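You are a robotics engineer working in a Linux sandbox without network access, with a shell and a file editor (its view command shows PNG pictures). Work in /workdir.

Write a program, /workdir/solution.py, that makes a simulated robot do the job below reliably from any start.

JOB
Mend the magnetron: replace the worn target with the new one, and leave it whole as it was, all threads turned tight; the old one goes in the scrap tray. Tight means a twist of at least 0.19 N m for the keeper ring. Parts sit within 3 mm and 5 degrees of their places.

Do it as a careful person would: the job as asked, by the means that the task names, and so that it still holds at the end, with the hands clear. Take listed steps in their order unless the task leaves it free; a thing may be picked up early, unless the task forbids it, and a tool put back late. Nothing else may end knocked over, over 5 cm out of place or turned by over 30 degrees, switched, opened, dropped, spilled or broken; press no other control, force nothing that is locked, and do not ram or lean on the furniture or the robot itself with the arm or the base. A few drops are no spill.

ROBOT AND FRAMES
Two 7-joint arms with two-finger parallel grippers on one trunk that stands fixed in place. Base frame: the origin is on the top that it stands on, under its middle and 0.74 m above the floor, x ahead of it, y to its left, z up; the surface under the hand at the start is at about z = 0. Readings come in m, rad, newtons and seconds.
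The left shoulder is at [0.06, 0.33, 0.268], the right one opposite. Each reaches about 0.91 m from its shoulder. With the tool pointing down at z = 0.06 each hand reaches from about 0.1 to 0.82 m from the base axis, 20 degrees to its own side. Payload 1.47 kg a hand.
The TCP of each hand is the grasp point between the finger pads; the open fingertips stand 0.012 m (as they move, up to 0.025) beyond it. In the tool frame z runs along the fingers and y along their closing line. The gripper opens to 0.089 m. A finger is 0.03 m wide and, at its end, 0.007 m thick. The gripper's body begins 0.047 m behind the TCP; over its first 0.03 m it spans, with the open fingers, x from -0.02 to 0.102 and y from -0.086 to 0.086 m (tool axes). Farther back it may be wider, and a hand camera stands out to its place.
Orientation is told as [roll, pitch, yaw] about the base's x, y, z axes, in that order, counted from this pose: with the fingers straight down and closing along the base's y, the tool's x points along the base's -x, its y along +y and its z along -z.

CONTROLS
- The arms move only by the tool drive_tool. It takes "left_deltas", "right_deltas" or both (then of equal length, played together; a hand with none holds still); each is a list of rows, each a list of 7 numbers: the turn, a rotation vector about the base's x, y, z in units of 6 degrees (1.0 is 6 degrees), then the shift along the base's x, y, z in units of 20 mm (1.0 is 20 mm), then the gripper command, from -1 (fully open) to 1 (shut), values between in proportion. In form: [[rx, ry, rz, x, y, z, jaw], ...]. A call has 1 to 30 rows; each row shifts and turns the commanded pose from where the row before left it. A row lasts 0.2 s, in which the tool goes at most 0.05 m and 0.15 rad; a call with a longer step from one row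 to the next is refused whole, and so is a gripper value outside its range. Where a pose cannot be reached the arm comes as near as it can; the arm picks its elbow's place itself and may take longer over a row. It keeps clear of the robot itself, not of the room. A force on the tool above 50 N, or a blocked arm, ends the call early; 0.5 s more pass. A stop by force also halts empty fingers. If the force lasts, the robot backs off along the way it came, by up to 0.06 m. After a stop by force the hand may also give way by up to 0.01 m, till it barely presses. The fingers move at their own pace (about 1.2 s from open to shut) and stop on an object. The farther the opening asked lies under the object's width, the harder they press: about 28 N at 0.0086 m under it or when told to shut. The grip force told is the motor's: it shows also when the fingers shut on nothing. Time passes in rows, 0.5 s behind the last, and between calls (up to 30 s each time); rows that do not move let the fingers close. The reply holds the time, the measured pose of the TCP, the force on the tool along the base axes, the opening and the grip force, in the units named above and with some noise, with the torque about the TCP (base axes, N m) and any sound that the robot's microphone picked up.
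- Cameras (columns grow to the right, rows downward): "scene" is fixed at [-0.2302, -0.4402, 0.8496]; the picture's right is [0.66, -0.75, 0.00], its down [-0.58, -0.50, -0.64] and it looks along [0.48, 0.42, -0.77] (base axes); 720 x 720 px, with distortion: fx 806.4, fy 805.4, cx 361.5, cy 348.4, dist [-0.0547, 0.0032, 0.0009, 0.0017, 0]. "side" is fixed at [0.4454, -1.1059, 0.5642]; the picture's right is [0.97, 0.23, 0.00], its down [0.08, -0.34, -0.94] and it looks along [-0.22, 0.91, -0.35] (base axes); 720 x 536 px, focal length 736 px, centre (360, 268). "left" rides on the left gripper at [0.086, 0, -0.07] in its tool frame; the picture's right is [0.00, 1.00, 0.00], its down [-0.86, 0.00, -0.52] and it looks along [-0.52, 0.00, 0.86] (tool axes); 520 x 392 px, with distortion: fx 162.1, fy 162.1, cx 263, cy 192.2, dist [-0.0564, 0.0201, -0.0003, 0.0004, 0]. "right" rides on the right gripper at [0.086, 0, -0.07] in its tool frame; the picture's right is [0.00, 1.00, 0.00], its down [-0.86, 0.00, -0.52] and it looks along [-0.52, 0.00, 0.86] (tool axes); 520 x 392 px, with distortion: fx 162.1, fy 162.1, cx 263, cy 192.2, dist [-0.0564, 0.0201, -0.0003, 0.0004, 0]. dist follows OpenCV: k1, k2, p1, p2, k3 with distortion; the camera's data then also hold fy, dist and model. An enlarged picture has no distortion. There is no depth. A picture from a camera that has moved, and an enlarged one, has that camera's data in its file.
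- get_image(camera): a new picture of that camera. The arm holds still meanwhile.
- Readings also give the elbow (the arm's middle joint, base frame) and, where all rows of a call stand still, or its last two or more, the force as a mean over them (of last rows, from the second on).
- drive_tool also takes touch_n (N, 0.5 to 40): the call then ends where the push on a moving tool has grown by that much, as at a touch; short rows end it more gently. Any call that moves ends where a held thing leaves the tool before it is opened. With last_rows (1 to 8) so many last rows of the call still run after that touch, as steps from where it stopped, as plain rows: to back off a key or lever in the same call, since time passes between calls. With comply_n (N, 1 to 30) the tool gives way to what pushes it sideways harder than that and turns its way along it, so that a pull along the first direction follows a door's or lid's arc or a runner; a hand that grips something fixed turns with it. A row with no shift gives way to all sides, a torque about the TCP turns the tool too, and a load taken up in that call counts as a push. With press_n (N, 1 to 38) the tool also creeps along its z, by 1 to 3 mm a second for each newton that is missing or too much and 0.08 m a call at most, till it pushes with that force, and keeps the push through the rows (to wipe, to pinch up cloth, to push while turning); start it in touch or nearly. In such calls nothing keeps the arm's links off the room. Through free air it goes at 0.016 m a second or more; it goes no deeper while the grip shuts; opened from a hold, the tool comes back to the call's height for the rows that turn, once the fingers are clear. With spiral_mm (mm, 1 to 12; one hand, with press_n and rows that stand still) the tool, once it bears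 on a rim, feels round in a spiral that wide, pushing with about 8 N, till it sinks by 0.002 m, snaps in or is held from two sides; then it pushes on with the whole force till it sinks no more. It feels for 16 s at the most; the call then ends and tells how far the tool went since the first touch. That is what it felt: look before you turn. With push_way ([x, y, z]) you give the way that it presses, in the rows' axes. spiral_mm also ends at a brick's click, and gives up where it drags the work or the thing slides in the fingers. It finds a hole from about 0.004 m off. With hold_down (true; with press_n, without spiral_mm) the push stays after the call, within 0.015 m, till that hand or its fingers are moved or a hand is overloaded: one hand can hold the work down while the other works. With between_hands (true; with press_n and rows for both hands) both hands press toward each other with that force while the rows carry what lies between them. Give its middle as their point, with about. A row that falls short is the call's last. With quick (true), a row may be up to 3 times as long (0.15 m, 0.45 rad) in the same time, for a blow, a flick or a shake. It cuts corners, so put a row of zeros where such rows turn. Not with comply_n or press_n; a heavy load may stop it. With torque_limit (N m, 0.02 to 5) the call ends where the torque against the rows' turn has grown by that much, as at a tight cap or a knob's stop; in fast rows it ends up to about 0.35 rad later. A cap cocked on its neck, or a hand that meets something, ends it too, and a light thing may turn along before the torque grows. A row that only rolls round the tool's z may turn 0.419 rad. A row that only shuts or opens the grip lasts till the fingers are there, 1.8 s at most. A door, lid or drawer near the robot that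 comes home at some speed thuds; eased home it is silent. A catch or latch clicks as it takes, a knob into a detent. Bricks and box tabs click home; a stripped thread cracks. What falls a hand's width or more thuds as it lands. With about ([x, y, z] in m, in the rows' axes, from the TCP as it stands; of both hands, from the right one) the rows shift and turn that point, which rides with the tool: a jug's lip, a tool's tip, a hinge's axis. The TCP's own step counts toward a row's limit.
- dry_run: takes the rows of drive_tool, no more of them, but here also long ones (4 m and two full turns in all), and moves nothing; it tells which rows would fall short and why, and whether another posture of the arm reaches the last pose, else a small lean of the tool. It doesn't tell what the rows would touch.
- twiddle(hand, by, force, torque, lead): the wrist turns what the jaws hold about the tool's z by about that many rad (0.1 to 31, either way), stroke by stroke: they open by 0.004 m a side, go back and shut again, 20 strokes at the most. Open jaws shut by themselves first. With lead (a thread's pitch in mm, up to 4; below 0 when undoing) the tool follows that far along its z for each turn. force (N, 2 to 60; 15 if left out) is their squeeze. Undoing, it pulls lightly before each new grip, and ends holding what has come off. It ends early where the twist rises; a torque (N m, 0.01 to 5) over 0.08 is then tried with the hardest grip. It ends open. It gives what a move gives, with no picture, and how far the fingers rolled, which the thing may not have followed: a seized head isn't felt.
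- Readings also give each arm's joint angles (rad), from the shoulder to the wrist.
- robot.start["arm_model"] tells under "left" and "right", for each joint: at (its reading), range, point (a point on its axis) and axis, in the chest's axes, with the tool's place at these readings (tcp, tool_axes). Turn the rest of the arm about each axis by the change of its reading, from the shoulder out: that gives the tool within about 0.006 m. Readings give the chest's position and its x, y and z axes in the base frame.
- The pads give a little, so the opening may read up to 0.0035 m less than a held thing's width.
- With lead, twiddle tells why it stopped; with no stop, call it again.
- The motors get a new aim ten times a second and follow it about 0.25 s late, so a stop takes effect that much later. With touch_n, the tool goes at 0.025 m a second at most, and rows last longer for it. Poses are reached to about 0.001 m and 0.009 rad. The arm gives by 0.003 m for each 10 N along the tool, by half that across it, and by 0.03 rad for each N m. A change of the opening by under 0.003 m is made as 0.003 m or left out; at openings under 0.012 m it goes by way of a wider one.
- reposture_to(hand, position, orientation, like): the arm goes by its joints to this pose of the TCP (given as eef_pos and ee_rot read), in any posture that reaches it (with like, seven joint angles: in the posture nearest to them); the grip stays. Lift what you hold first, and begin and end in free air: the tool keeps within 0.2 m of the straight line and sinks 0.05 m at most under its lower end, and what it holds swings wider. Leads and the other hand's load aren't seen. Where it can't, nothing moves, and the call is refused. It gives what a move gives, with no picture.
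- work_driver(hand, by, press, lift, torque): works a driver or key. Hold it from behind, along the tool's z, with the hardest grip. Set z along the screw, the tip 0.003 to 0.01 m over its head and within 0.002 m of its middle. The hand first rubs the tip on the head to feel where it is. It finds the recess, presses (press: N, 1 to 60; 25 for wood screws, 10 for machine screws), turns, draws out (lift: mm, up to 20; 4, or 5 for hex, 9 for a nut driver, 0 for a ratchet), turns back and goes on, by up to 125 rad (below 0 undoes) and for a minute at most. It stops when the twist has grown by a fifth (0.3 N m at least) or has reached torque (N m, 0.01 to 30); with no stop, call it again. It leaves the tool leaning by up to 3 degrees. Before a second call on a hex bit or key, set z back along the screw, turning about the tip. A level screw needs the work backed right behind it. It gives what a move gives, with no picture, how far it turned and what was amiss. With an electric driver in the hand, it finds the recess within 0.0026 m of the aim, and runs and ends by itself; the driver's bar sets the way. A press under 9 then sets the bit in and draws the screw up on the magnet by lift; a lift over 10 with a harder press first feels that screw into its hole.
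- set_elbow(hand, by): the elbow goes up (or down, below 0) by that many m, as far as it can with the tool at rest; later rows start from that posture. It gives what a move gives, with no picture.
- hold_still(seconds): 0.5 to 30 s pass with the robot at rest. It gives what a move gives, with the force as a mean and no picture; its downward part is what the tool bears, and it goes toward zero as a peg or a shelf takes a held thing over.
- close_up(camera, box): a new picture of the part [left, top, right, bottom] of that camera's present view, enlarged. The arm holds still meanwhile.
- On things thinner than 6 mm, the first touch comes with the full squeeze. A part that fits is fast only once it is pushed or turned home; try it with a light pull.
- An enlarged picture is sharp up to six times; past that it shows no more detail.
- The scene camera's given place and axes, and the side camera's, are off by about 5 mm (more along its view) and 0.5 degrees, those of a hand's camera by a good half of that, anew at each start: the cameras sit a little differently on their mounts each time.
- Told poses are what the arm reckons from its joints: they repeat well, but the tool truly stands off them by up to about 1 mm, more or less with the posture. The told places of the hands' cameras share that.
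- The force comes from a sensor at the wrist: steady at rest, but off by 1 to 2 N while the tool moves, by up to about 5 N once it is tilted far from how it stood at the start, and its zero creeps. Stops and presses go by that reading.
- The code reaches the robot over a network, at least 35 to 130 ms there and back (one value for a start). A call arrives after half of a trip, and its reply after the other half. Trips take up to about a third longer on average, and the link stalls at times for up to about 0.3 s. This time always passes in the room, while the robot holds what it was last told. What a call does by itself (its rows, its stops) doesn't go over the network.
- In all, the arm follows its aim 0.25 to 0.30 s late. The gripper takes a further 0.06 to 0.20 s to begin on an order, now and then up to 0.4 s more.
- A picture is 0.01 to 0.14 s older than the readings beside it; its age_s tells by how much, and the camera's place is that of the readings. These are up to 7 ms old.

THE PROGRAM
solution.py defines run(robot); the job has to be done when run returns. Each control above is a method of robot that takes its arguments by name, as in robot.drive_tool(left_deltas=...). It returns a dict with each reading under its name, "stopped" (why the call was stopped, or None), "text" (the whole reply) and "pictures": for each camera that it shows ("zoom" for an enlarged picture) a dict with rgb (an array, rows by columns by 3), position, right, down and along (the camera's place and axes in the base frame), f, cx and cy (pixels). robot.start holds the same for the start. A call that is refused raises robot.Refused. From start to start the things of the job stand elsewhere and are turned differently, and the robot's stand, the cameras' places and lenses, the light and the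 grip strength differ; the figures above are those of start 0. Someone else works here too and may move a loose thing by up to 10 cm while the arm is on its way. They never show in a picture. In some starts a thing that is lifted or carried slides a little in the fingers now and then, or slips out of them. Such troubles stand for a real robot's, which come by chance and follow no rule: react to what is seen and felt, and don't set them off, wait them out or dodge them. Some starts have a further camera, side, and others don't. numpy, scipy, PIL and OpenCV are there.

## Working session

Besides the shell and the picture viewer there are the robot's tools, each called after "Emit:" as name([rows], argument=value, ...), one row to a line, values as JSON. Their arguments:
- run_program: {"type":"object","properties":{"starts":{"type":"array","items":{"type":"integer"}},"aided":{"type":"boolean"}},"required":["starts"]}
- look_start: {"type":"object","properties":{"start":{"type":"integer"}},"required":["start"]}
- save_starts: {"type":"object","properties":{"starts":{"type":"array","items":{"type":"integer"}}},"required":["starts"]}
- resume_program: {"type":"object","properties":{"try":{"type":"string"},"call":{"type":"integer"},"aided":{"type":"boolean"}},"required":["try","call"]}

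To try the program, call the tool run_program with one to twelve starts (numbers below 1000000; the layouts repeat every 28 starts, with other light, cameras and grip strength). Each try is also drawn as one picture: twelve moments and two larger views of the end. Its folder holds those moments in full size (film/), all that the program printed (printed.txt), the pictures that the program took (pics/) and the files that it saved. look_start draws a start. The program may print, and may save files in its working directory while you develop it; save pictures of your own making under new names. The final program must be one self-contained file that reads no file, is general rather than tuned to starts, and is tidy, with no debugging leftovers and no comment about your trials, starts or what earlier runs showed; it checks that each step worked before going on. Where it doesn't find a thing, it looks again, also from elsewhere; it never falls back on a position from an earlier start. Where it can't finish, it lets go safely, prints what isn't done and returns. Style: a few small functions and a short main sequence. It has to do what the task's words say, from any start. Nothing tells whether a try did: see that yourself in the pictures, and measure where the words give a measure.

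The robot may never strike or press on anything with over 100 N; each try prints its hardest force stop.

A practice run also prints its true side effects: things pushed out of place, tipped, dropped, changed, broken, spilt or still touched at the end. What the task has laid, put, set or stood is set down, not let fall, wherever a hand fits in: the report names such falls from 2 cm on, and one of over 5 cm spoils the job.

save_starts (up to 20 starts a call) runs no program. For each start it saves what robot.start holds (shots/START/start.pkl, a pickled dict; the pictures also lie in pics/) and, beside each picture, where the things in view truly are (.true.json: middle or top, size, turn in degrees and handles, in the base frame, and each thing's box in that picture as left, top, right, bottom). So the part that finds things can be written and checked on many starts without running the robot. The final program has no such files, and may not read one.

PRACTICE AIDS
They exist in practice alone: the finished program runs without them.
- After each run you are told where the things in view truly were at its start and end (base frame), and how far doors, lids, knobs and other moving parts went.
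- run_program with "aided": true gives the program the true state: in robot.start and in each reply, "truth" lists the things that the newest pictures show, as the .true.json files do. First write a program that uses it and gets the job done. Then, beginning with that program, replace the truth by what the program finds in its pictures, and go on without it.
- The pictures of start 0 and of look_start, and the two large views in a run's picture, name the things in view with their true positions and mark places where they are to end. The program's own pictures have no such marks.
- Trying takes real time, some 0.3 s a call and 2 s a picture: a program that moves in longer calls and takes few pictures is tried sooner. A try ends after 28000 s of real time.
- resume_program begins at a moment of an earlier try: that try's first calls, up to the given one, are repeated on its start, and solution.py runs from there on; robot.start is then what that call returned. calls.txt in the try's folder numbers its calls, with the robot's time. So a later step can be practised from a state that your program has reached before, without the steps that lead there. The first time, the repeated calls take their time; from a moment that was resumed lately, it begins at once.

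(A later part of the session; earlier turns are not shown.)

View /workdir/my/mont_scene0.png

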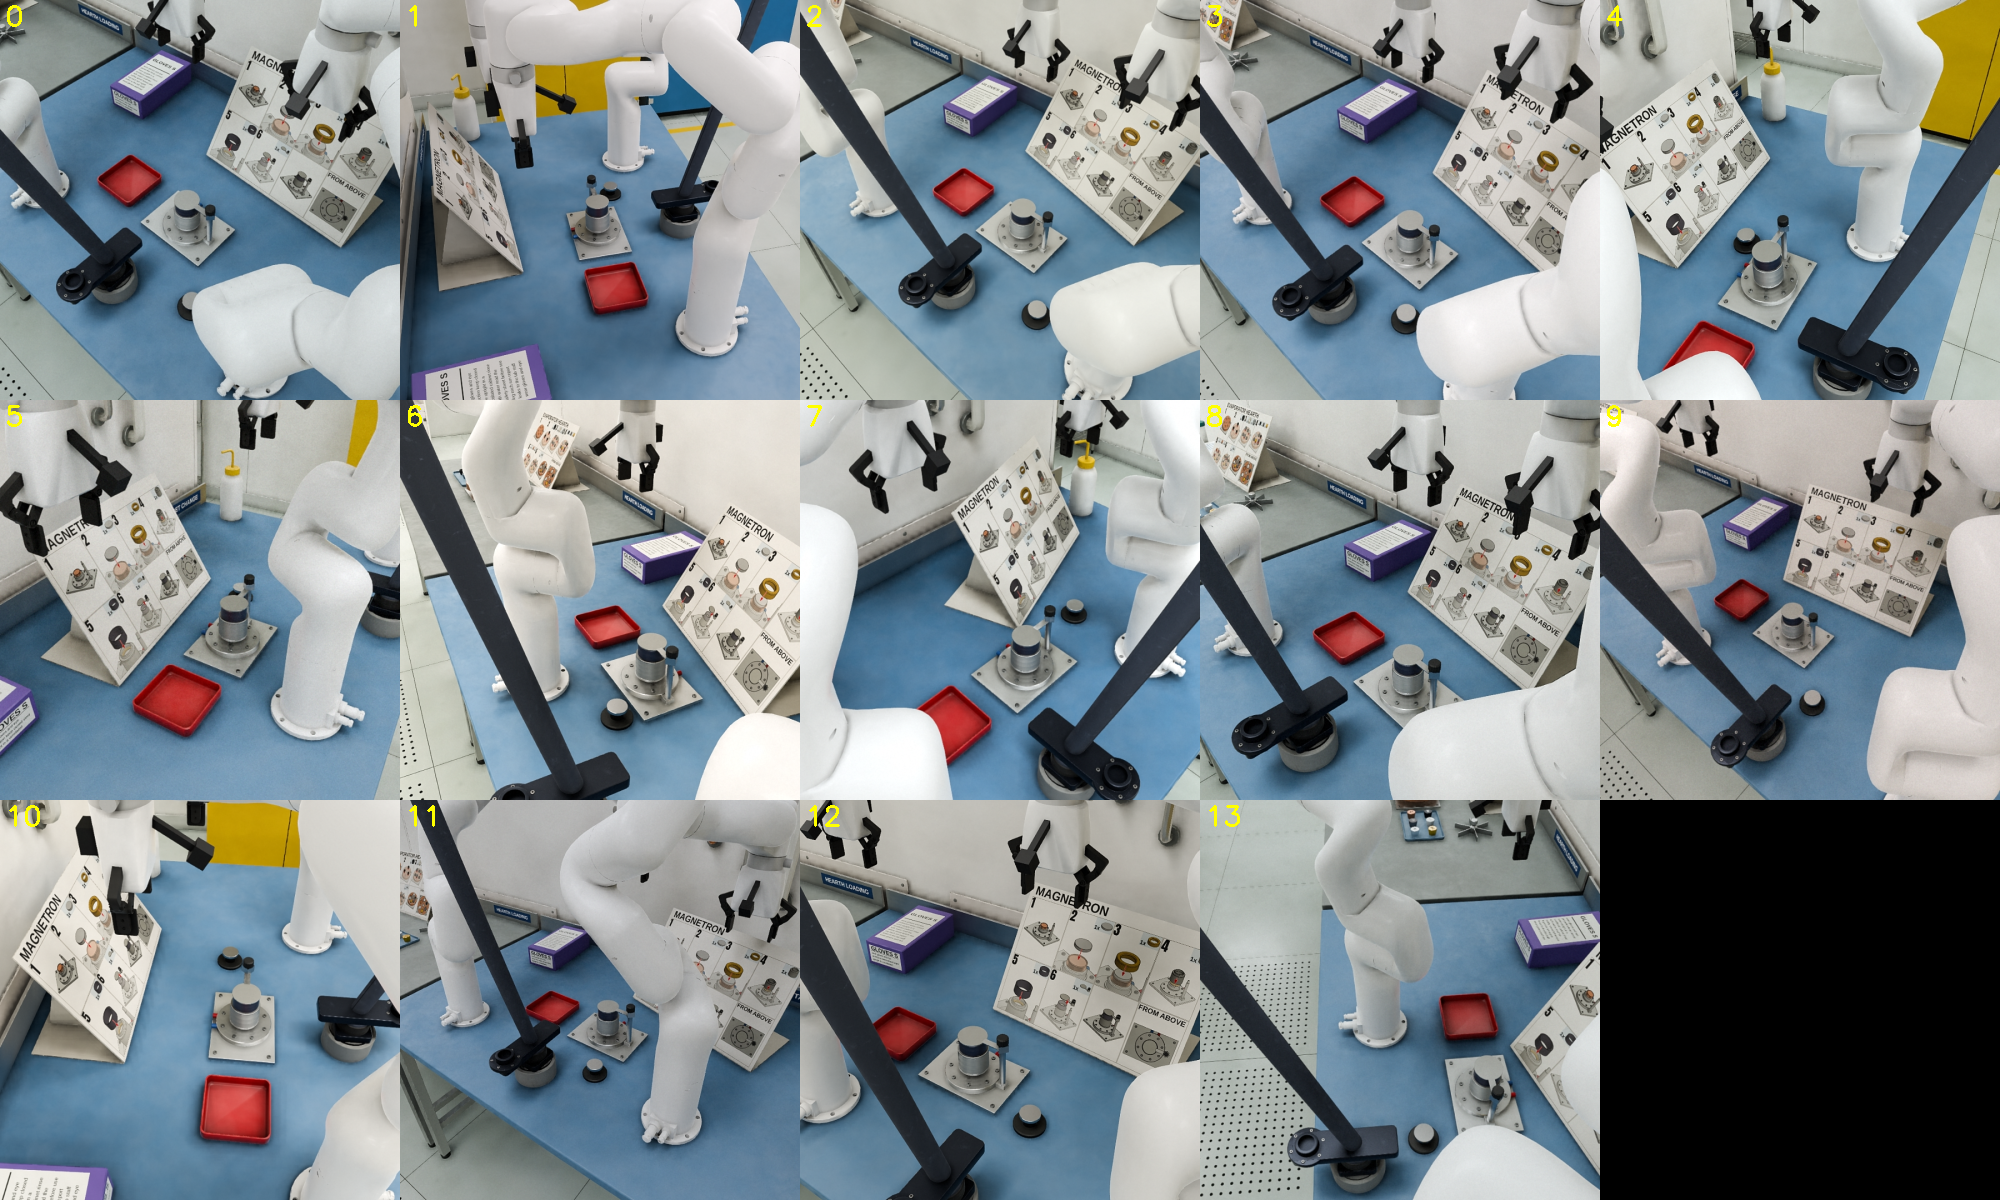

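View /workdir/my/mont_scene1.png

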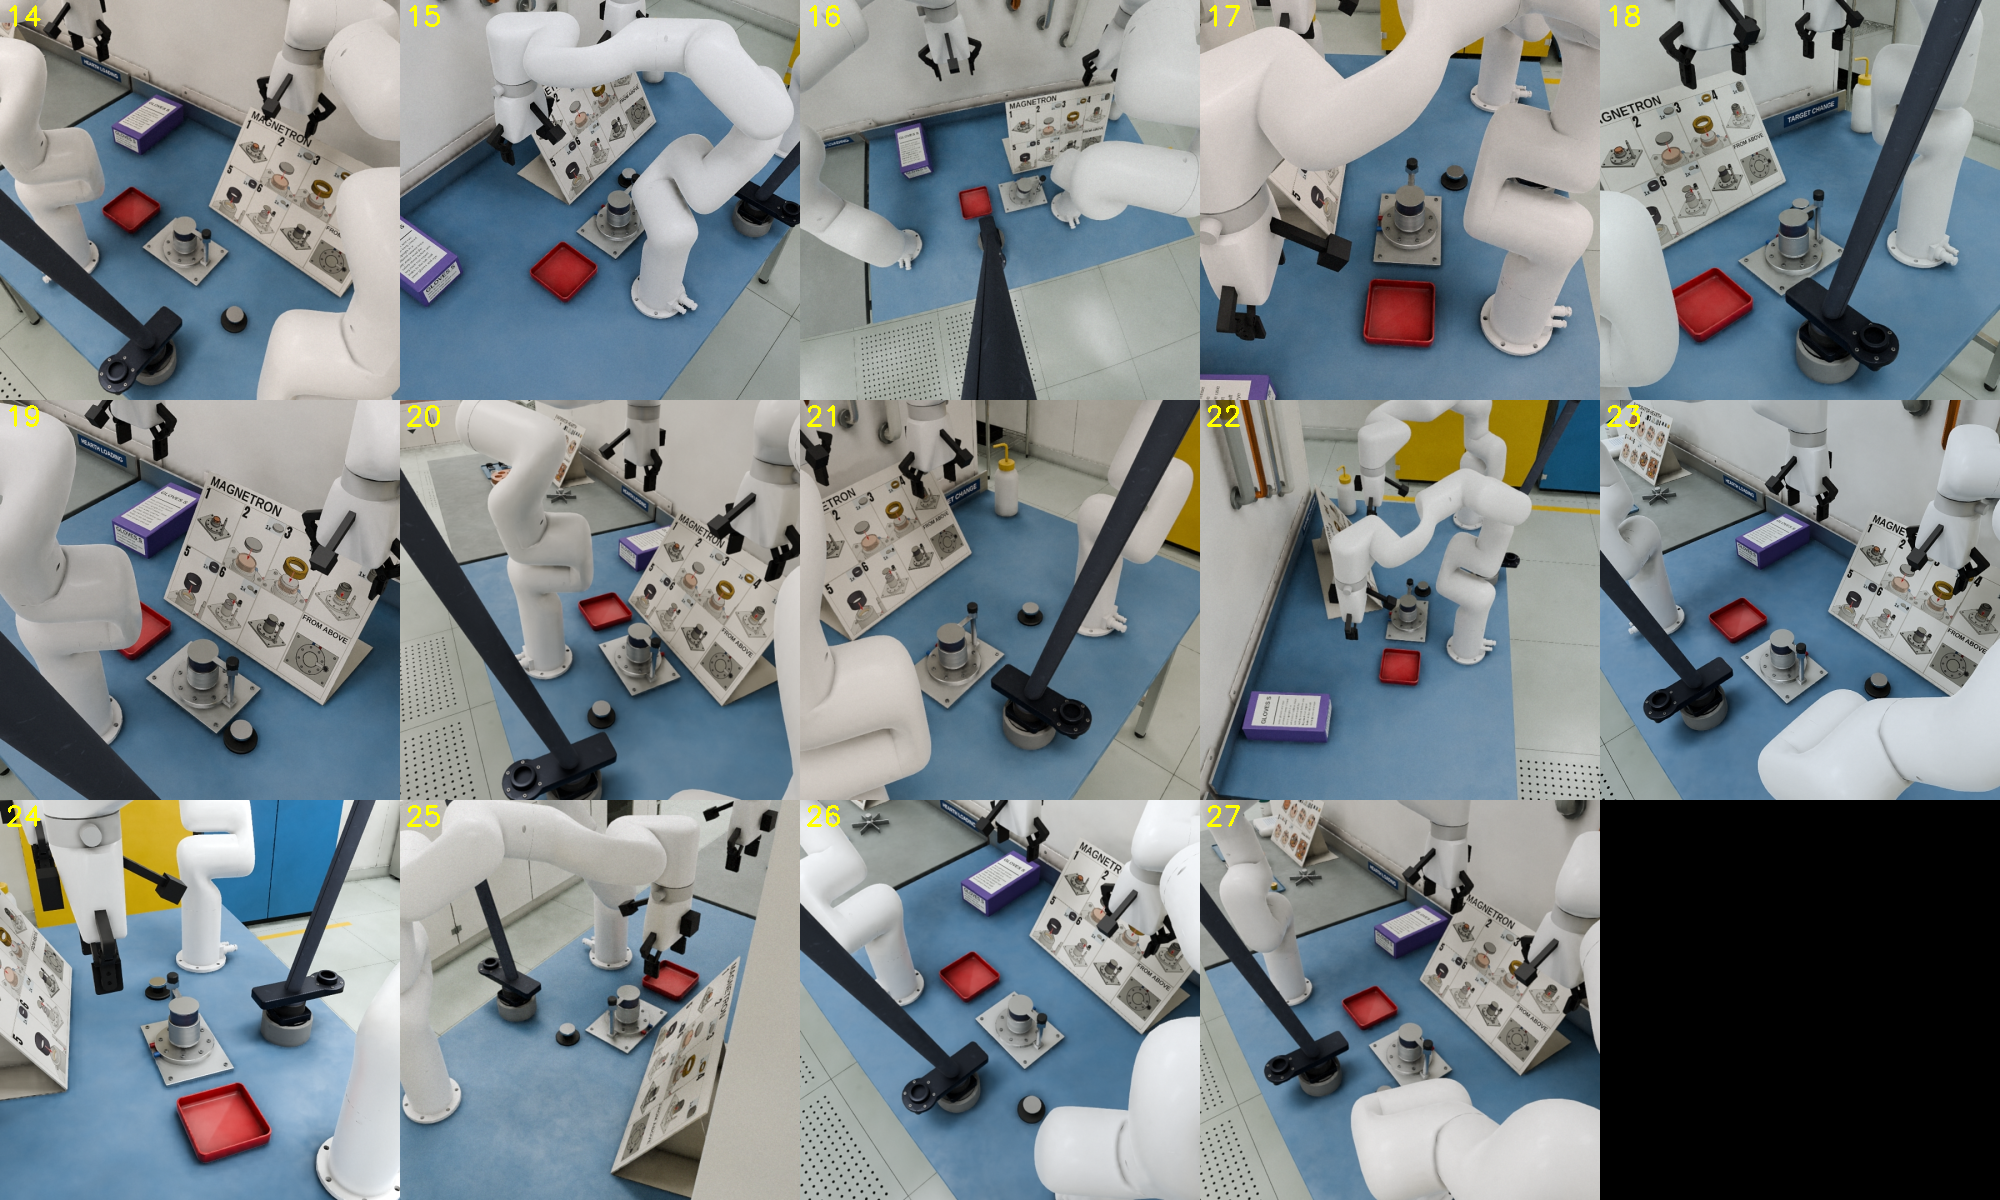

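```bash
cd /workdir; cat > solution.py <<'E'
import numpy as np
from PIL import Image
def proj(p,X):
    d=np.array(X)-p['position']
    z=d@p['along']
    return p['cx']+p['f']*(d@p['right'])/z, p['cy']+p['f']*(d@p['down'])/z
def run(robot):
    r=robot.drive_tool(right_deltas=[[0,0,0,-0.3,-1.5,1.0,-1]]*8)
    print(r['text'])
    r=robot.get_image(camera='scene')
    p=r['pictures']['scene']
    for box in [[330,130,510,310],[460,170,640,350],[540,220,720,400],[280,260,460,440],[400,300,580,480],[500,370,680,550]]:
        r=robot.close_up(camera='scene',box=box)
        print(r['text'])
        print({k:{a:(b if a!='rgb' else b.shape) for a,b in v.items()} for k,v in r['pictures'].items()})
    for cam in ['scene','side']:
        p=robot.start['pictures'][cam]
        u,v=proj(p,[0.26,0.22,0.07])
        h=p['f']*0.11/np.linalg.norm(p['position']-[0.26,0.22,0.07])
        r=robot.close_up(camera=cam,box=[int(u-h),int(v-h),int(u+h),int(v+h)])
E
```

```text
(no output)
```

Emit:
run_program(starts=[19], aided=true)

```text
start 19: the program ran to its end; ended at 4 s after 10 calls; force stops 0; side effects: none; picture: runs/003_start19/film.png
truly, at the start (base frame, m): new target middle [0.218, 0.105, 0.029], turned -115.0 degrees; chimney middle [0.26, 0.23, 0.087], turned -90.0 degrees; ground shield middle [0.26, 0.23, 0.057], turned -90.0 degrees; shutter middle [0.26, 0.205, 0.116], turned -90.0 degrees; head scrap top [0.265, 0.43, 0.004], turned -90.0 degrees; leaflet middle [0.471, 0.242, 0.133], turned -91.0 degrees; target stand middle [0.218, 0.105, 0.013], turned -115.0 degrees; scrap tray middle [0.265, 0.43, 0.013], turned -90.0 degrees; glove box middle [0.565, 0.65, 0.035], turned -86.0 degrees
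truly, at the end (base frame, m): new target middle [0.218, 0.105, 0.029], turned -115.0 degrees; chimney middle [0.26, 0.23, 0.087], turned -90.0 degrees; ground shield middle [0.26, 0.23, 0.057], turned -90.0 degrees; shutter middle [0.26, 0.205, 0.116], turned -90.0 degrees; head scrap top [0.265, 0.43, 0.004], turned -90.0 degrees; scrap tray middle [0.265, 0.43, 0.013], turned -90.0 degrees; leaflet middle [0.471, 0.242, 0.133], turned -91.0 degrees; glove box middle [0.565, 0.65, 0.035], turned -86.0 degrees
t_width: 0.0888
left_finger_force: 0.0
left_joint angles: [-0.817, -0.368, 0.276, 2.014, 0.098, 1.484, 2.574]
left_elbow: [0.03, 0.2779, 0.5598]
right_eef_pos: [0.339, -0.179, 0.4607]
right_ee_rot: [0.0, 0.0, 0.004]
right_ft_force: [-0.1, 0.0, 0.3]
right_torque: [0.0, -0.01, 0.0]
right_width: 0.0888
right_finger_force: 0.1
right_joint angles: [0.614, -0.436, -0.079, 1.78, -0.033, 1.796, -2.609]
right_elbow: [-0.0001, -0.377, 0.5559]
right joints allow a turn about the tool's z of: [6.283, -0.524]
chest position: [0.0, 0.0, 0.268]
chest axes: [[1.0, 0.0, 0.0], [0.0, 1.0, 0.0], [0.0, 0.0, 1.0]]
3.97 times; it has an f, cx and cy of its own
{'zoom': {'position': array([-0.1633, -0.1455,  0.7712]), 'right': array([ 0.6649, -0.7469,  0.    ]), 'down': array([-0.5092, -0.4533, -0.7316]), 'along': array([ 0.5465,  0.4864, -0.6817]), 'f': 3538.5, 'cx': 126.8, 'cy': 872.6, 'age_s': 0.121, 'rgb': (720, 720, 3)}}
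3.96 times; it has an f, cx and cy of its own
{'zoom': {'position': array([-0.1633, -0.1455,  0.7712]), 'right': array([ 0.6649, -0.7469,  0.    ]), 'down': array([-0.5092, -0.4533, -0.7316]), 'along': array([ 0.5465,  0.4864, -0.6817]), 'f': 3530.2, 'cx': -390.4, 'cy': 713.3, 'age_s': 0.058, 'rgb': (720, 720, 3)}}
3.94 times; it has an f, cx and cy of its own
{'zoom': {'position': array([-0.1633, -0.1455,  0.7712]), 'right': array([ 0.6649, -0.7469,  0.    ]), 'down': array([-0.5092, -0.4533, -0.7316]), 'along': array([ 0.5465,  0.4864, -0.6817]), 'f': 3510.4, 'cx': -704.3, 'cy': 513.4, 'age_s': 0.071, 'rgb': (720, 720, 3)}}
3.99 times; it has an f, cx and cy of its own
{'zoom': {'position': array([-0.1633, -0.1455,  0.7712]), 'right': array([ 0.6649, -0.7469,  0.    ]), 'down': array([-0.5092, -0.4533, -0.7316]), 'along': array([ 0.5465,  0.4864, -0.6817]), 'f': 3553.6, 'cx': 326.2, 'cy': 353.6, 'age_s': 0.074, 'rgb': (720, 720, 3)}}
3.98 times; it has an f, cx and cy of its own
{'zoom': {'position': array([-0.1633, -0.1455,  0.7712]), 'right': array([ 0.6649, -0.7469,  0.    ]), 'down': array([-0.5092, -0.4533, -0.7316]), 'along': array([ 0.5465,  0.4864, -0.6817]), 'f': 3548.6, 'cx': -153.2, 'cy': 193.5, 'age_s': 0.078, 'rgb': (720, 720, 3)}}
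3.95 times; it has an f, cx and cy of its own
{'zoom': {'position': array([-0.1633, -0.1455,  0.7712]), 'right': array([ 0.6649, -0.7469,  0.    ]), 'down': array([-0.5092, -0.4533, -0.7316]), 'along': array([ 0.5465,  0.4864, -0.6817]), 'f': 3518.7, 'cx': -547.3, 'cy': -84.3, 'age_s': 0.081, 'rgb': (720, 720, 3)}}
```

```bash
cd /workdir; ls -R runs/003_start19; cat runs/003_start19/calls.txt; cat runs/003_start19/printed.txt | head -30
```

```text
runs/003_start19:
calls.txt
film
film.png
pics
printed.txt
solution.py

runs/003_start19/film:
00_0s.png
01_0s.png
02_0s.png
03_3s.png
04_3s.png
05_3s.png
06_3s.png
07_3s.png
08_3s.png
09_4s.png
10_4s.png
11_4s.png

runs/003_start19/pics:
000_left.json
000_left.png
000_right.json
000_right.png
000_scene.json
000_scene.png
000_side.json
000_side.png
002_scene.json
002_scene.png
003_zoom.json
003_zoom.png
004_zoom.json
004_zoom.png
005_zoom.json
005_zoom.png
006_zoom.json
006_zoom.png
007_zoom.json
007_zoom.png
008_zoom.json
008_zoom.png
009_zoom.json
009_zoom.png
010_zoom.json
010_zoom.png
1 3.0 s drive_tool
2 3.1 s get_image
3 3.1 s close_up
4 3.2 s close_up
5 3.3 s close_up
6 3.4 s close_up
7 3.4 s close_up
8 3.5 s close_up
9 3.6 s close_up
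10 3.6 s close_up
clock: 3.0
left_eef_pos: [0.392, 0.4996, 0.36]
left_ee_rot: [0.002, 0.0, 0.0]
left_ft_force: [0.1, 0.0, -0.1]
left_torque: [0.01, 0.01, 0.0]
left_width: 0.0888
left_finger_force: 0.0
left_joint angles: [-0.817, -0.368, 0.276, 2.014, 0.098, 1.484, 2.574]
left_elbow: [0.03, 0.2779, 0.5598]
right_eef_pos: [0.339, -0.179, 0.4607]
right_ee_rot: [0.0, 0.0, 0.004]
right_ft_force: [-0.1, 0.0, 0.3]
right_torque: [0.0, -0.01, 0.0]
right_width: 0.0888
right_finger_force: 0.1
right_joint angles: [0.614, -0.436, -0.079, 1.78, -0.033, 1.796, -2.609]
right_elbow: [-0.0001, -0.377, 0.5559]
right joints allow a turn about the tool's z of: [6.283, -0.524]
chest position: [0.0, 0.0, 0.268]
chest axes: [[1.0, 0.0, 0.0], [0.0, 1.0, 0.0], [0.0, 0.0, 1.0]]
3.97 times; it has an f, cx and cy of its own
{'zoom': {'position': array([-0.1633, -0.1455,  0.7712]), 'right': array([ 0.6649, -0.7469,  0.    ]), 'down': array([-0.5092, -0.4533, -0.7316]), 'along': array([ 0.5465,  0.4864, -0.6817]), 'f': 3538.5, 'cx': 126.8, 'cy': 872.6, 'age_s': 0.121, 'rgb': (720, 720, 3)}}
3.96 times; it has an f, cx and cy of its own
{'zoom': {'position': array([-0.1633, -0.1455,  0.7712]), 'right': array([ 0.6649, -0.7469,  0.    ]), 'down': array([-0.5092, -0.4533, -0.7316]), 'along': array([ 0.5465,  0.4864, -0.6817]), 'f': 3530.2, 'cx': -390.4, 'cy': 713.3, 'age_s': 0.058, 'rgb': (720, 720, 3)}}
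3.94 times; it has an f, cx and cy of its own
{'zoom': {'position': array([-0.1633, -0.1455,  0.7712]), 'right': array([ 0.6649, -0.7469,  0.    ]), 'down': array([-0.5092, -0.4533, -0.7316]), 'along': array([ 0.5465,  0.4864, -0.6817]), 'f': 3510.4, 'cx': -704.3, 'cy': 513.4, 'age_s': 0.071, 'rgb': (720, 720, 3)}}
3.99 times; it has an f, cx and cy of its own
{'zoom': {'position': array([-0.1633, -0.1455,  0.7712]), 'right': array([ 0.6649, -0.7469,  0.    ]), 'down': array([-0.5092, -0.4533, -0.7316]), 'along': array([ 0.5465,  0.4864, -0.6817]), 'f': 3553.6, 'cx': 326.2, 'cy': 353.6, 'age_s': 0.074, 'rgb': (720, 720, 3)}}
3.98 times; it has an f, cx and cy of its own
{'zoom': {'position': array([-0.1633, -0.1455,  0.7712]), 'right': array([ 0.6649, -0.7469,  0.    ]), 'down': array([-0.5092, -0.4533, -0.7316]), 'along': array([ 0.5465,  0.4864, -0.6817]), 'f': 3548.6, 'cx': -153.2, 'cy': 193.5, 'age_s': 0.078, 'rgb': (720, 720, 3)}}
```

```bash
cd /workdir; cat > tile.py <<'E'
import sys,numpy as np,cv2
from PIL import Image
out=sys.argv[1]; n=int(sys.argv[2]); h=int(sys.argv[3]); fs=sys.argv[4:]
ims=[]
for f in fs:
    im=np.array(Image.open(f).convert('RGB'))
    s=h/im.shape[0]
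    im=cv2.resize(im,(int(im.shape[1]*s),h),interpolation=cv2.INTER_AREA if s<1 else cv2.INTER_CUBIC)
    cv2.putText(im,'/'.join(f.split('/')[-3:])[:-4].replace('pics/','').replace('runs/',''),(3,14),0,0.45,(255,255,0),1)
    ims.append(im)
w=max(i.shape[1] for i in ims)
ims=[np.pad(i,((0,0),(0,w-i.shape[1]),(0,0))) for i in ims]
while len(ims)%n: ims.append(ims[0]*0)
Image.fromarray(np.vstack([np.hstack(ims[i:i+n]) for i in range(0,len(ims),n)])).save(out)
E
P=runs/003_start19/pics; python tile.py my/a.png 3 660 $P/00[3-8]_zoom.png; python tile.py my/b.png 2 720 $P/009_zoom.png $P/010_zoom.png
```

```text
(no output)
```

View /workdir/my/a.png

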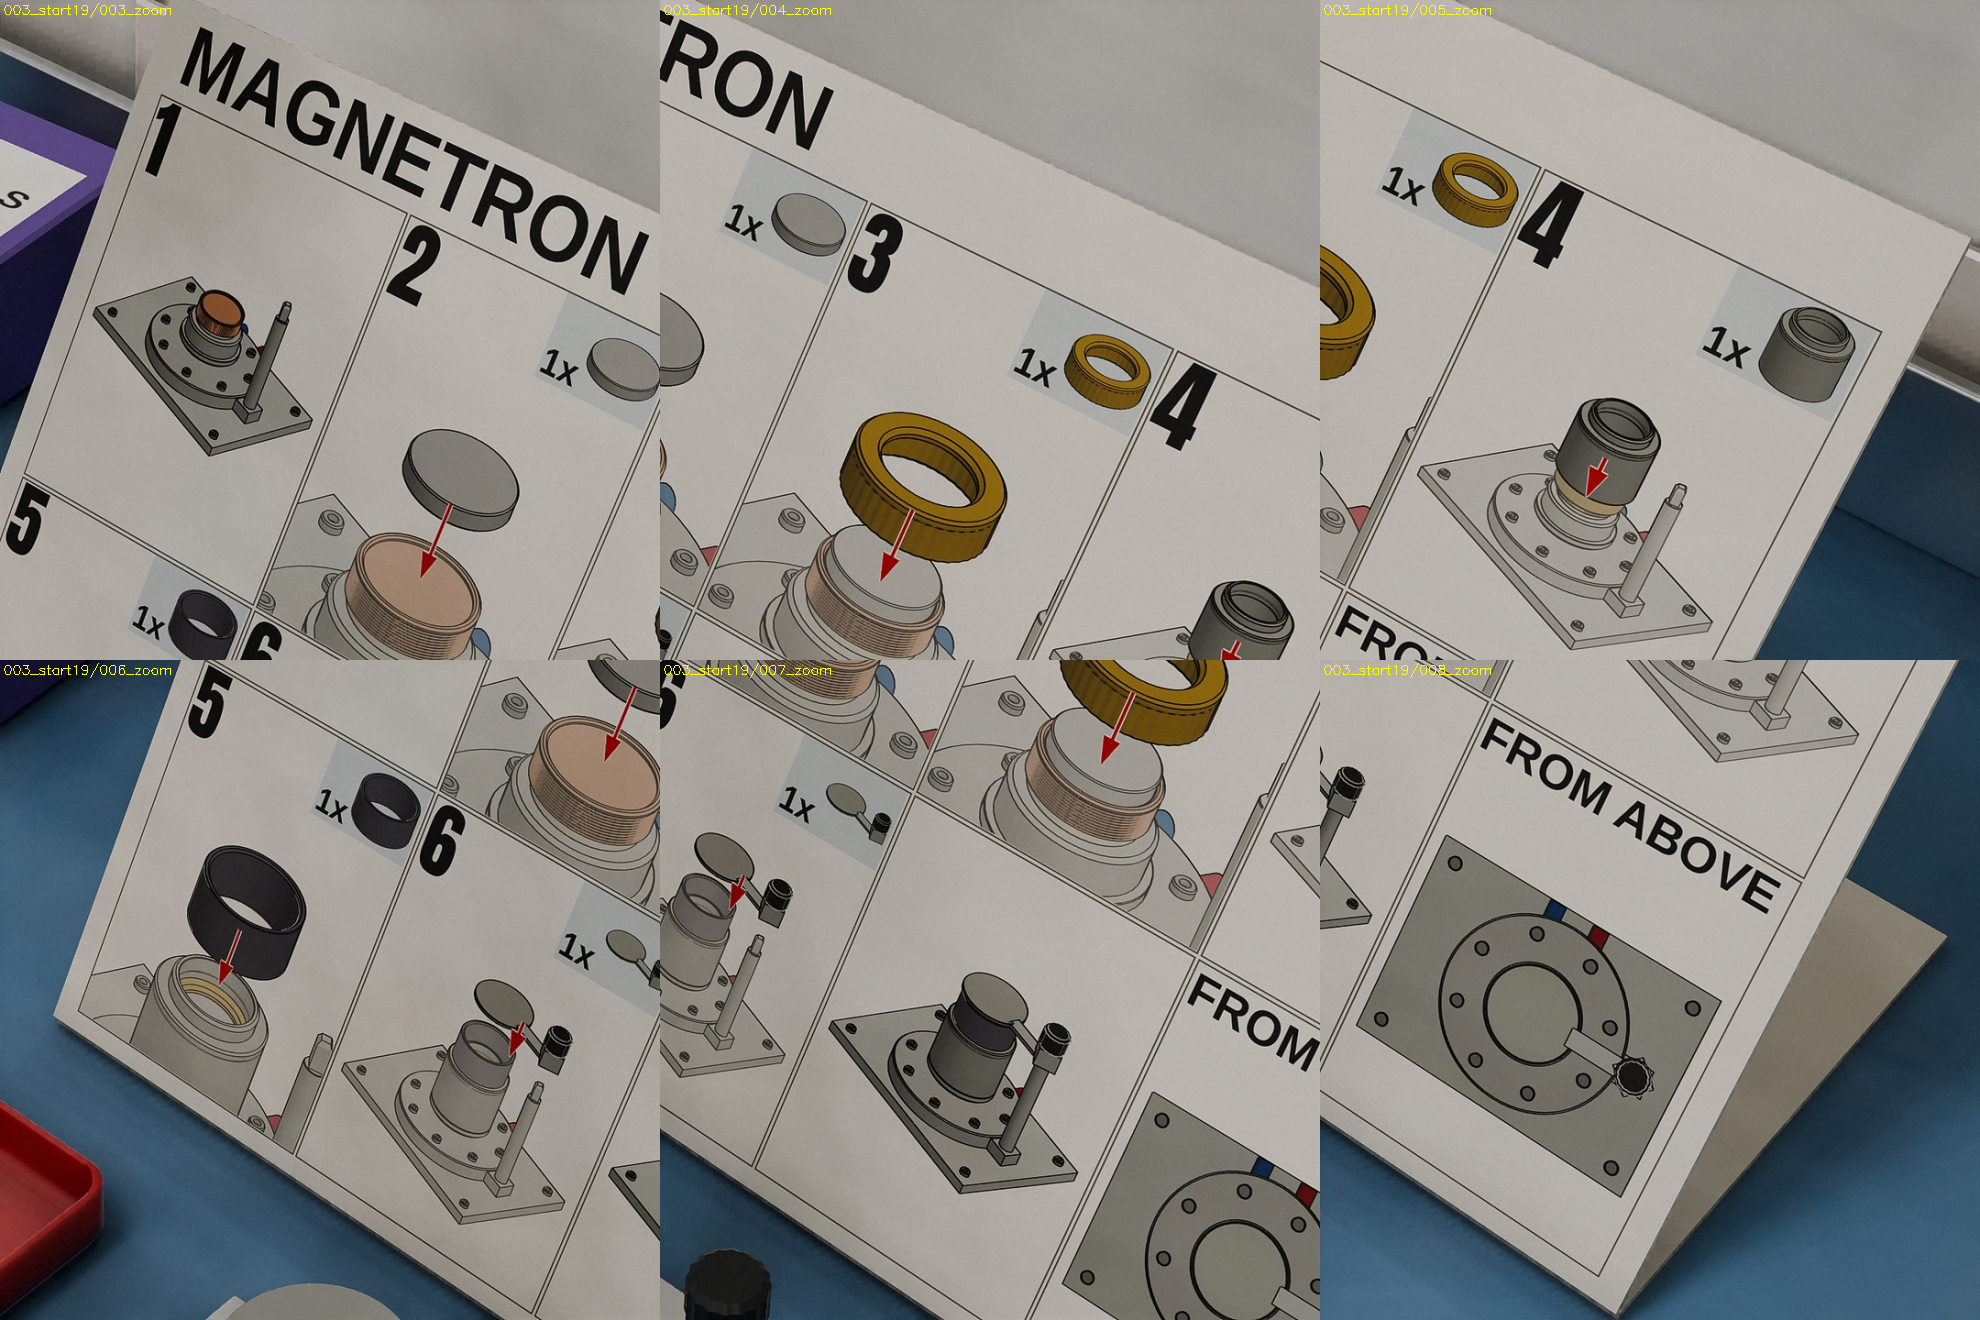

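View /workdir/my/b.png

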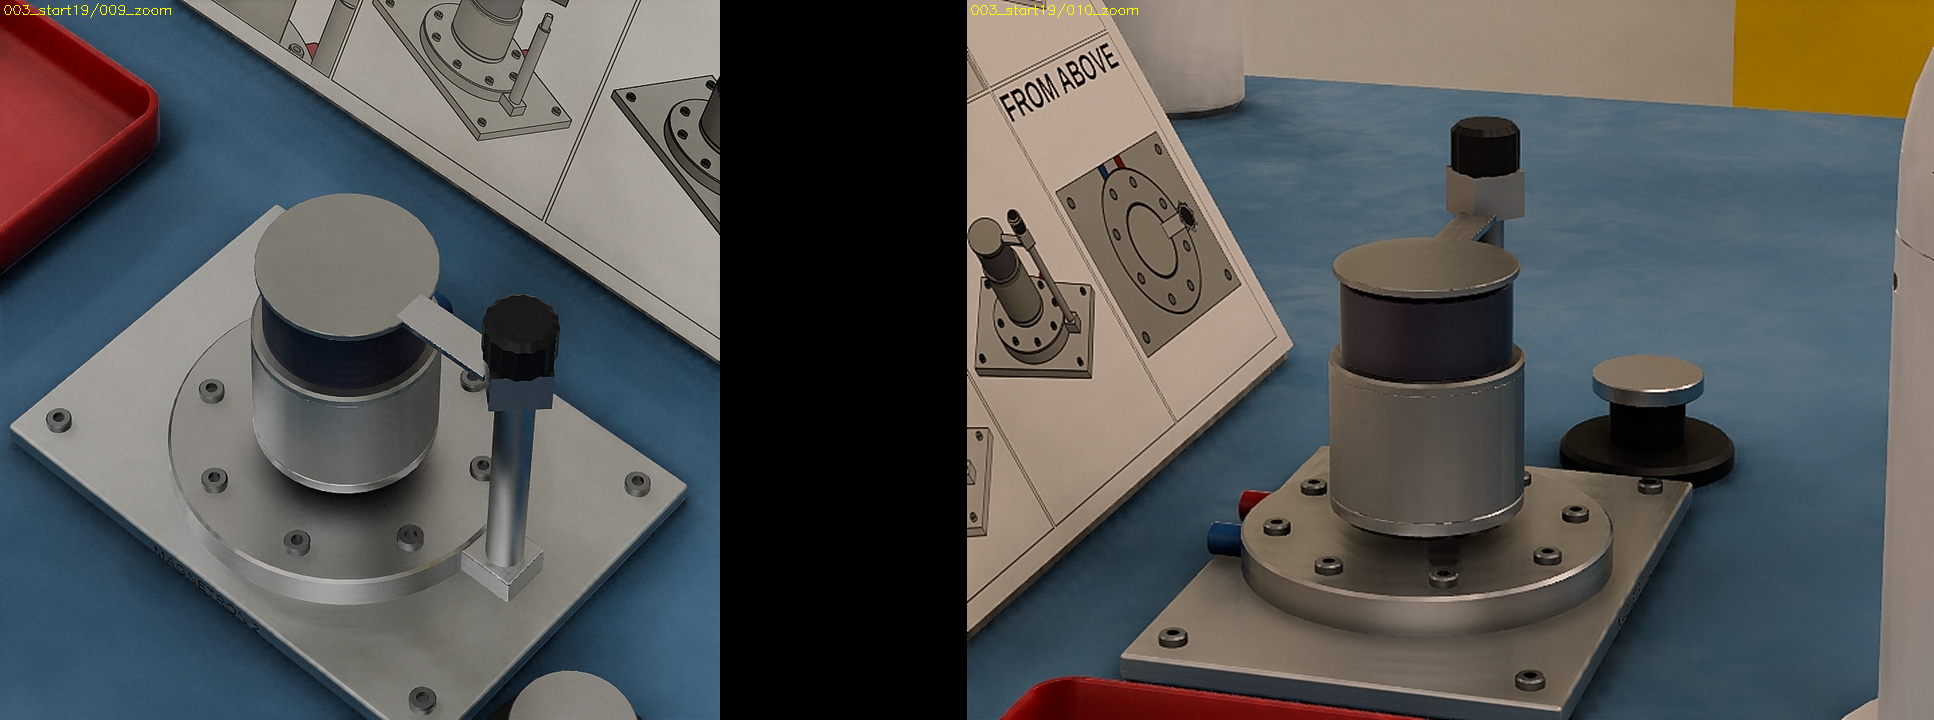

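```bash
cd /workdir; cat > lib.py <<'E'
import numpy as np, cv2, pickle
from scipy.spatial.transform import Rotation as Rot
R0=np.diag([-1.,1,-1])
OPEN=0.089
def jaw_of(w): return float(np.clip(1-2*w/OPEN,-1,1))
def Rof(rpy): return Rot.from_euler('xyz',rpy).as_matrix()@R0
def proj(p,X):
    d=np.array(X,float)-p['position']
    z=d@p['along']
    x=(d@p['right'])/z; y=(d@p['down'])/z
    if 'dist' in p:
        k1,k2,p1,p2,k3=p['dist']; r2=x*x+y*y; s=1+k1*r2+k2*r2*r2
        x,y=x*s+2*p1*x*y+p2*(r2+2*x*x), y*s+p1*(r2+2*y*y)+2*p2*x*y
    return p['cx']+p['f']*x, p['cy']+p.get('fy',p['f'])*y
class Arm:
    def __init__(s,robot,hand,jaw=-1.):
        s.robot=robot; s.h=hand; s.r=robot.start; s.jaw=jaw
    @property
    def pos(s): return np.array(s.r[s.h+'_eef_pos'])
    @property
    def rpy(s): return np.array(s.r[s.h+'_ee_rot'])
    @property
    def F(s): return np.array(s.r[s.h+'_ft_force'])
    def show(s,tag=''):
        r=s.r;h=s.h
        print(f"[{tag}] t={r['clock']} {h} p={r[h+'_eef_pos']} rot={r[h+'_ee_rot']} F={r[h+'_ft_force']} T={r[h+'_torque']} w={r[h+'_width']} g={r[h+'_finger_force']} q={r[h+'_joint angles']} stop={r['stopped']}")
        extra=[l for l in r['text'].split('\n') if not l.startswith(('clock','left_','right_','chest','left joints','right joints'))]
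        if extra: print('     ',' | '.join(extra))
    def rows(s,pos=None,yaw=None,step=0.03,rstep=0.14,rpy=None,turn=None):
        d=np.zeros(3) if pos is None else np.array(pos,float)-s.pos
        if rpy is not None: rv=Rot.from_matrix(Rof(rpy)@Rof(s.rpy).T).as_rotvec()
        elif yaw is not None: rv=Rot.from_matrix(Rof([0,0,yaw])@Rof(s.rpy).T).as_rotvec()
        else: rv=np.zeros(3)
        if turn is not None: rv=np.array([0,0,turn])
        n=max(1,int(np.ceil(max(np.linalg.norm(d)/step,np.linalg.norm(rv)/rstep))))
        return [list(rv/n/np.radians(6))+list(d/n/0.02)+[s.jaw]]*n
    def drive(s,rows,**kw):
        for i in range(0,len(rows),30):
            s.r=s.robot.drive_tool(**{s.h+'_deltas':[[float(x) for x in r] for r in rows[i:i+30]]},**kw)
            if s.r['stopped']: break
        return s.r
    def go(s,pos=None,yaw=None,step=0.03,rpy=None,turn=None,rstep=0.14,tag='go',**kw):
        s.drive(s.rows(pos,yaw,step,rstep,rpy=rpy,turn=turn),**kw); s.show(tag); return s.r
    def grip(s,w,tag='grip'):
        s.jaw=jaw_of(w); s.drive([[0]*6+[s.jaw]]*3); s.show(tag)
    def still(s,t=0.5,tag='still'):
        s.r=s.robot.hold_still(seconds=t); s.show(tag)
    def cam(s):
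        R=Rof(s.rpy); p=dict(s.K)
        p['position']=s.pos+R@[0.086,0,-0.07]; p['right']=R@[0,1,0]; p['down']=R@[-0.8563,0,-0.5165]; p['along']=R@[-0.5165,0,0.8563]
        return p
    K=dict(f=162.1,cx=263.,cy=192.2)
    def zoom(s,X,half):
        p=s.cam(); u,v=proj(p,X); h=max(p['f']*half/((np.array(X)-p['position'])@p['along']),33)
        b=[int(max(0,u-h*1.33)),int(max(0,v-h)),int(min(520,u+h*1.33)),int(min(392,v+h))]
        return s.robot.close_up(camera=s.h,box=b)
def zoomfix(robot,p,cam,X,half):
    u,v=proj(p,X); h=p['f']*half/np.linalg.norm(p['position']-X)
    H,W=p['rgb'].shape[:2]
    return robot.close_up(camera=cam,box=[int(max(0,u-h*W/H)),int(max(0,v-h)),int(min(W,u+h*W/H)),int(min(H,v+h))])
def truth(r):
    return r.get('truth')
E
cat > exp.py <<'E'
def run(robot):
    print(robot.start.get('truth'))
    C=np.array([0.21,-0.02,0])
    L=Arm(robot,'left'); L.go([0.3,0.35,0.34],0)
    A=Arm(robot,'right')
    A.go(C+[0,0,0.25],0)
    r=robot.get_image(camera='right'); print(r.keys()); print(r['text'])
    A.go(C+[0,-0.03,0.16],0)
    r=robot.get_image(camera='right')
    r=A.zoom(C+[0,-0.03,0.09],0.06); print(r.keys(),r['text'],{k:{a:(b if a!='rgb' else b.shape) for a,b in v.items()} for k,v in r['pictures'].items()})
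    r=A.zoom(C+[0,-0.07,0.115],0.02)
    A.go(C+[0,-0.07,0.16],np.pi/2)
    r=robot.get_image(camera='right')
    r=A.zoom(C+[0,-0.07,0.115],0.03)
    A.go(C+[0,-0.07,0.16],0)
    A.go(C+[0,-0.07,0.16],-np.pi/2)
    r=robot.get_image(camera='right')
    r=A.zoom(C+[0,-0.07,0.115],0.03)
    for X in [[0.067,-0.162,0.1],[0.067,-0.162,0.035]]:
        for yaw in [0,0.8,1.57,-0.8,-1.57]:
            for a in (A,L):
                rr=a.rows(X,yaw,step=0.1,rstep=0.4)
                r=robot.dry_run(**{a.h+'_deltas':[[float(x) for x in q] for q in rr]})
                print(a.h,X,yaw,r.keys(),r['text'])
E
cat lib.py exp.py > solution.py
```

```text
(no output)
```

Emit:
run_program(starts=[0], aided=true)

```text
start 0: the program ran to its end; ended at 17 s after 34 calls; force stops 0; side effects: none; picture: runs/004_start0/film.png
truly, at the start (base frame, m): new target middle [0.067, -0.162, 0.029], turned -67.0 degrees; chimney middle [0.21, -0.02, 0.087], turned -90.0 degrees; ground shield middle [0.21, -0.02, 0.057], turned -90.0 degrees; shutter middle [0.21, -0.045, 0.116], turned -90.0 degrees; head scrap top [0.215, 0.18, 0.004], turned -90.0 degrees; leaflet middle [0.502, -0.114, 0.133], turned -93.0 degrees; scrap tray middle [0.215, 0.18, 0.013], turned -90.0 degrees; glove box middle [0.515, 0.4, 0.035], turned -86.0 degrees; target stand middle [0.067, -0.162, 0.013], turned -67.0 degrees
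truly, at the end (base frame, m): new target middle [0.067, -0.162, 0.029], turned -67.0 degrees; chimney middle [0.21, -0.02, 0.087], turned -90.0 degrees; ground shield middle [0.21, -0.02, 0.057], turned -90.0 degrees; shutter middle [0.21, -0.045, 0.116], turned -90.0 degrees; head scrap top [0.215, 0.18, 0.004], turned -90.0 degrees; target stand middle [0.067, -0.162, 0.013], turned -67.0 degrees; leaflet middle [0.502, -0.114, 0.133], turned -93.0 degrees; scrap tray middle [0.215, 0.18, 0.013], turned -90.0 degrees; glove box middle [0.515, 0.4, 0.035], turned -86.0 degrees
 (row 7: the arm would meet the other arm; short by 0.02 m and 0.052 rad; another posture of the arm reaches the last pose)
right [0.067, -0.162, 0.035] 0 dict_keys(['stopped', 'text', 'right hand would fall short', 'truth', 'pictures']) right hand would fall short: row 4 (row 4: joint 2, 4 at its end (1 is at the shoulder); short by 0.008 m and 0.052 rad; another posture of the arm reaches the last pose)
left [0.067, -0.162, 0.035] 0 dict_keys(['stopped', 'text', 'every row is in reach', 'truth', 'pictures']) every row is in reach
right [0.067, -0.162, 0.035] 0.8 dict_keys(['stopped', 'text', 'right hand would fall short', 'truth', 'pictures']) right hand would fall short: row 6 (row 6: joint 4 at its end (1 is at the shoulder); short by 0.007 m and 0.07 rad; another posture of the arm reaches the last pose)
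left [0.067, -0.162, 0.035] 0.8 dict_keys(['stopped', 'text', 'every row is in reach', 'truth', 'pictures']) every row is in reach
right [0.067, -0.162, 0.035] 1.57 dict_keys(['stopped', 'text', 'right hand would fall short', 'truth', 'pictures']) right hand would fall short: row 7, 8 (row 7: joint 4, 7 at its end (1 is at the shoulder); short by 0.008 m and 0.122 rad; no clear posture reaches the last pose from here; it does with the tool turned by [-0.262, 0.0, 0.0] rad about the base axes)
left [0.067, -0.162, 0.035] 1.57 dict_keys(['stopped', 'text', 'left hand would fall short', 'truth', 'pictures']) left hand would fall short: row 7 (row 7: the arm would meet the robot's body; short by 0.007 m and 0.017 rad; no clear posture reaches the last pose from here; it does with the tool turned by [-0.192, -0.192, 0.0] rad about the base axes)
right [0.067, -0.162, 0.035] -0.8 dict_keys(['stopped', 'text', 'every row is in reach', 'truth', 'pictures']) every row is in reach
left [0.067, -0.162, 0.035] -0.8 dict_keys(['stopped', 'text', 'every row is in reach', 'truth', 'pictures']) every row is in reach
right [0.067, -0.162, 0.035] -1.57 dict_keys(['stopped', 'text', 'right hand would fall short', 'truth', 'pictures']) right hand would fall short: row 3 (row 3: joint 2, 4 at its end (1 is at the shoulder); short by 0.009 m and 0.0 rad; another posture of the arm reaches the last pose)
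left [0.067, -0.162, 0.035] -1.57 dict_keys(['stopped', 'text', 'left hand would fall short', 'truth', 'pictures']) left hand would fall short: row 7 (row 7: the arm would meet the other arm; short by 0.036 m and 0.087 rad; another posture of the arm reaches the last pose)
```

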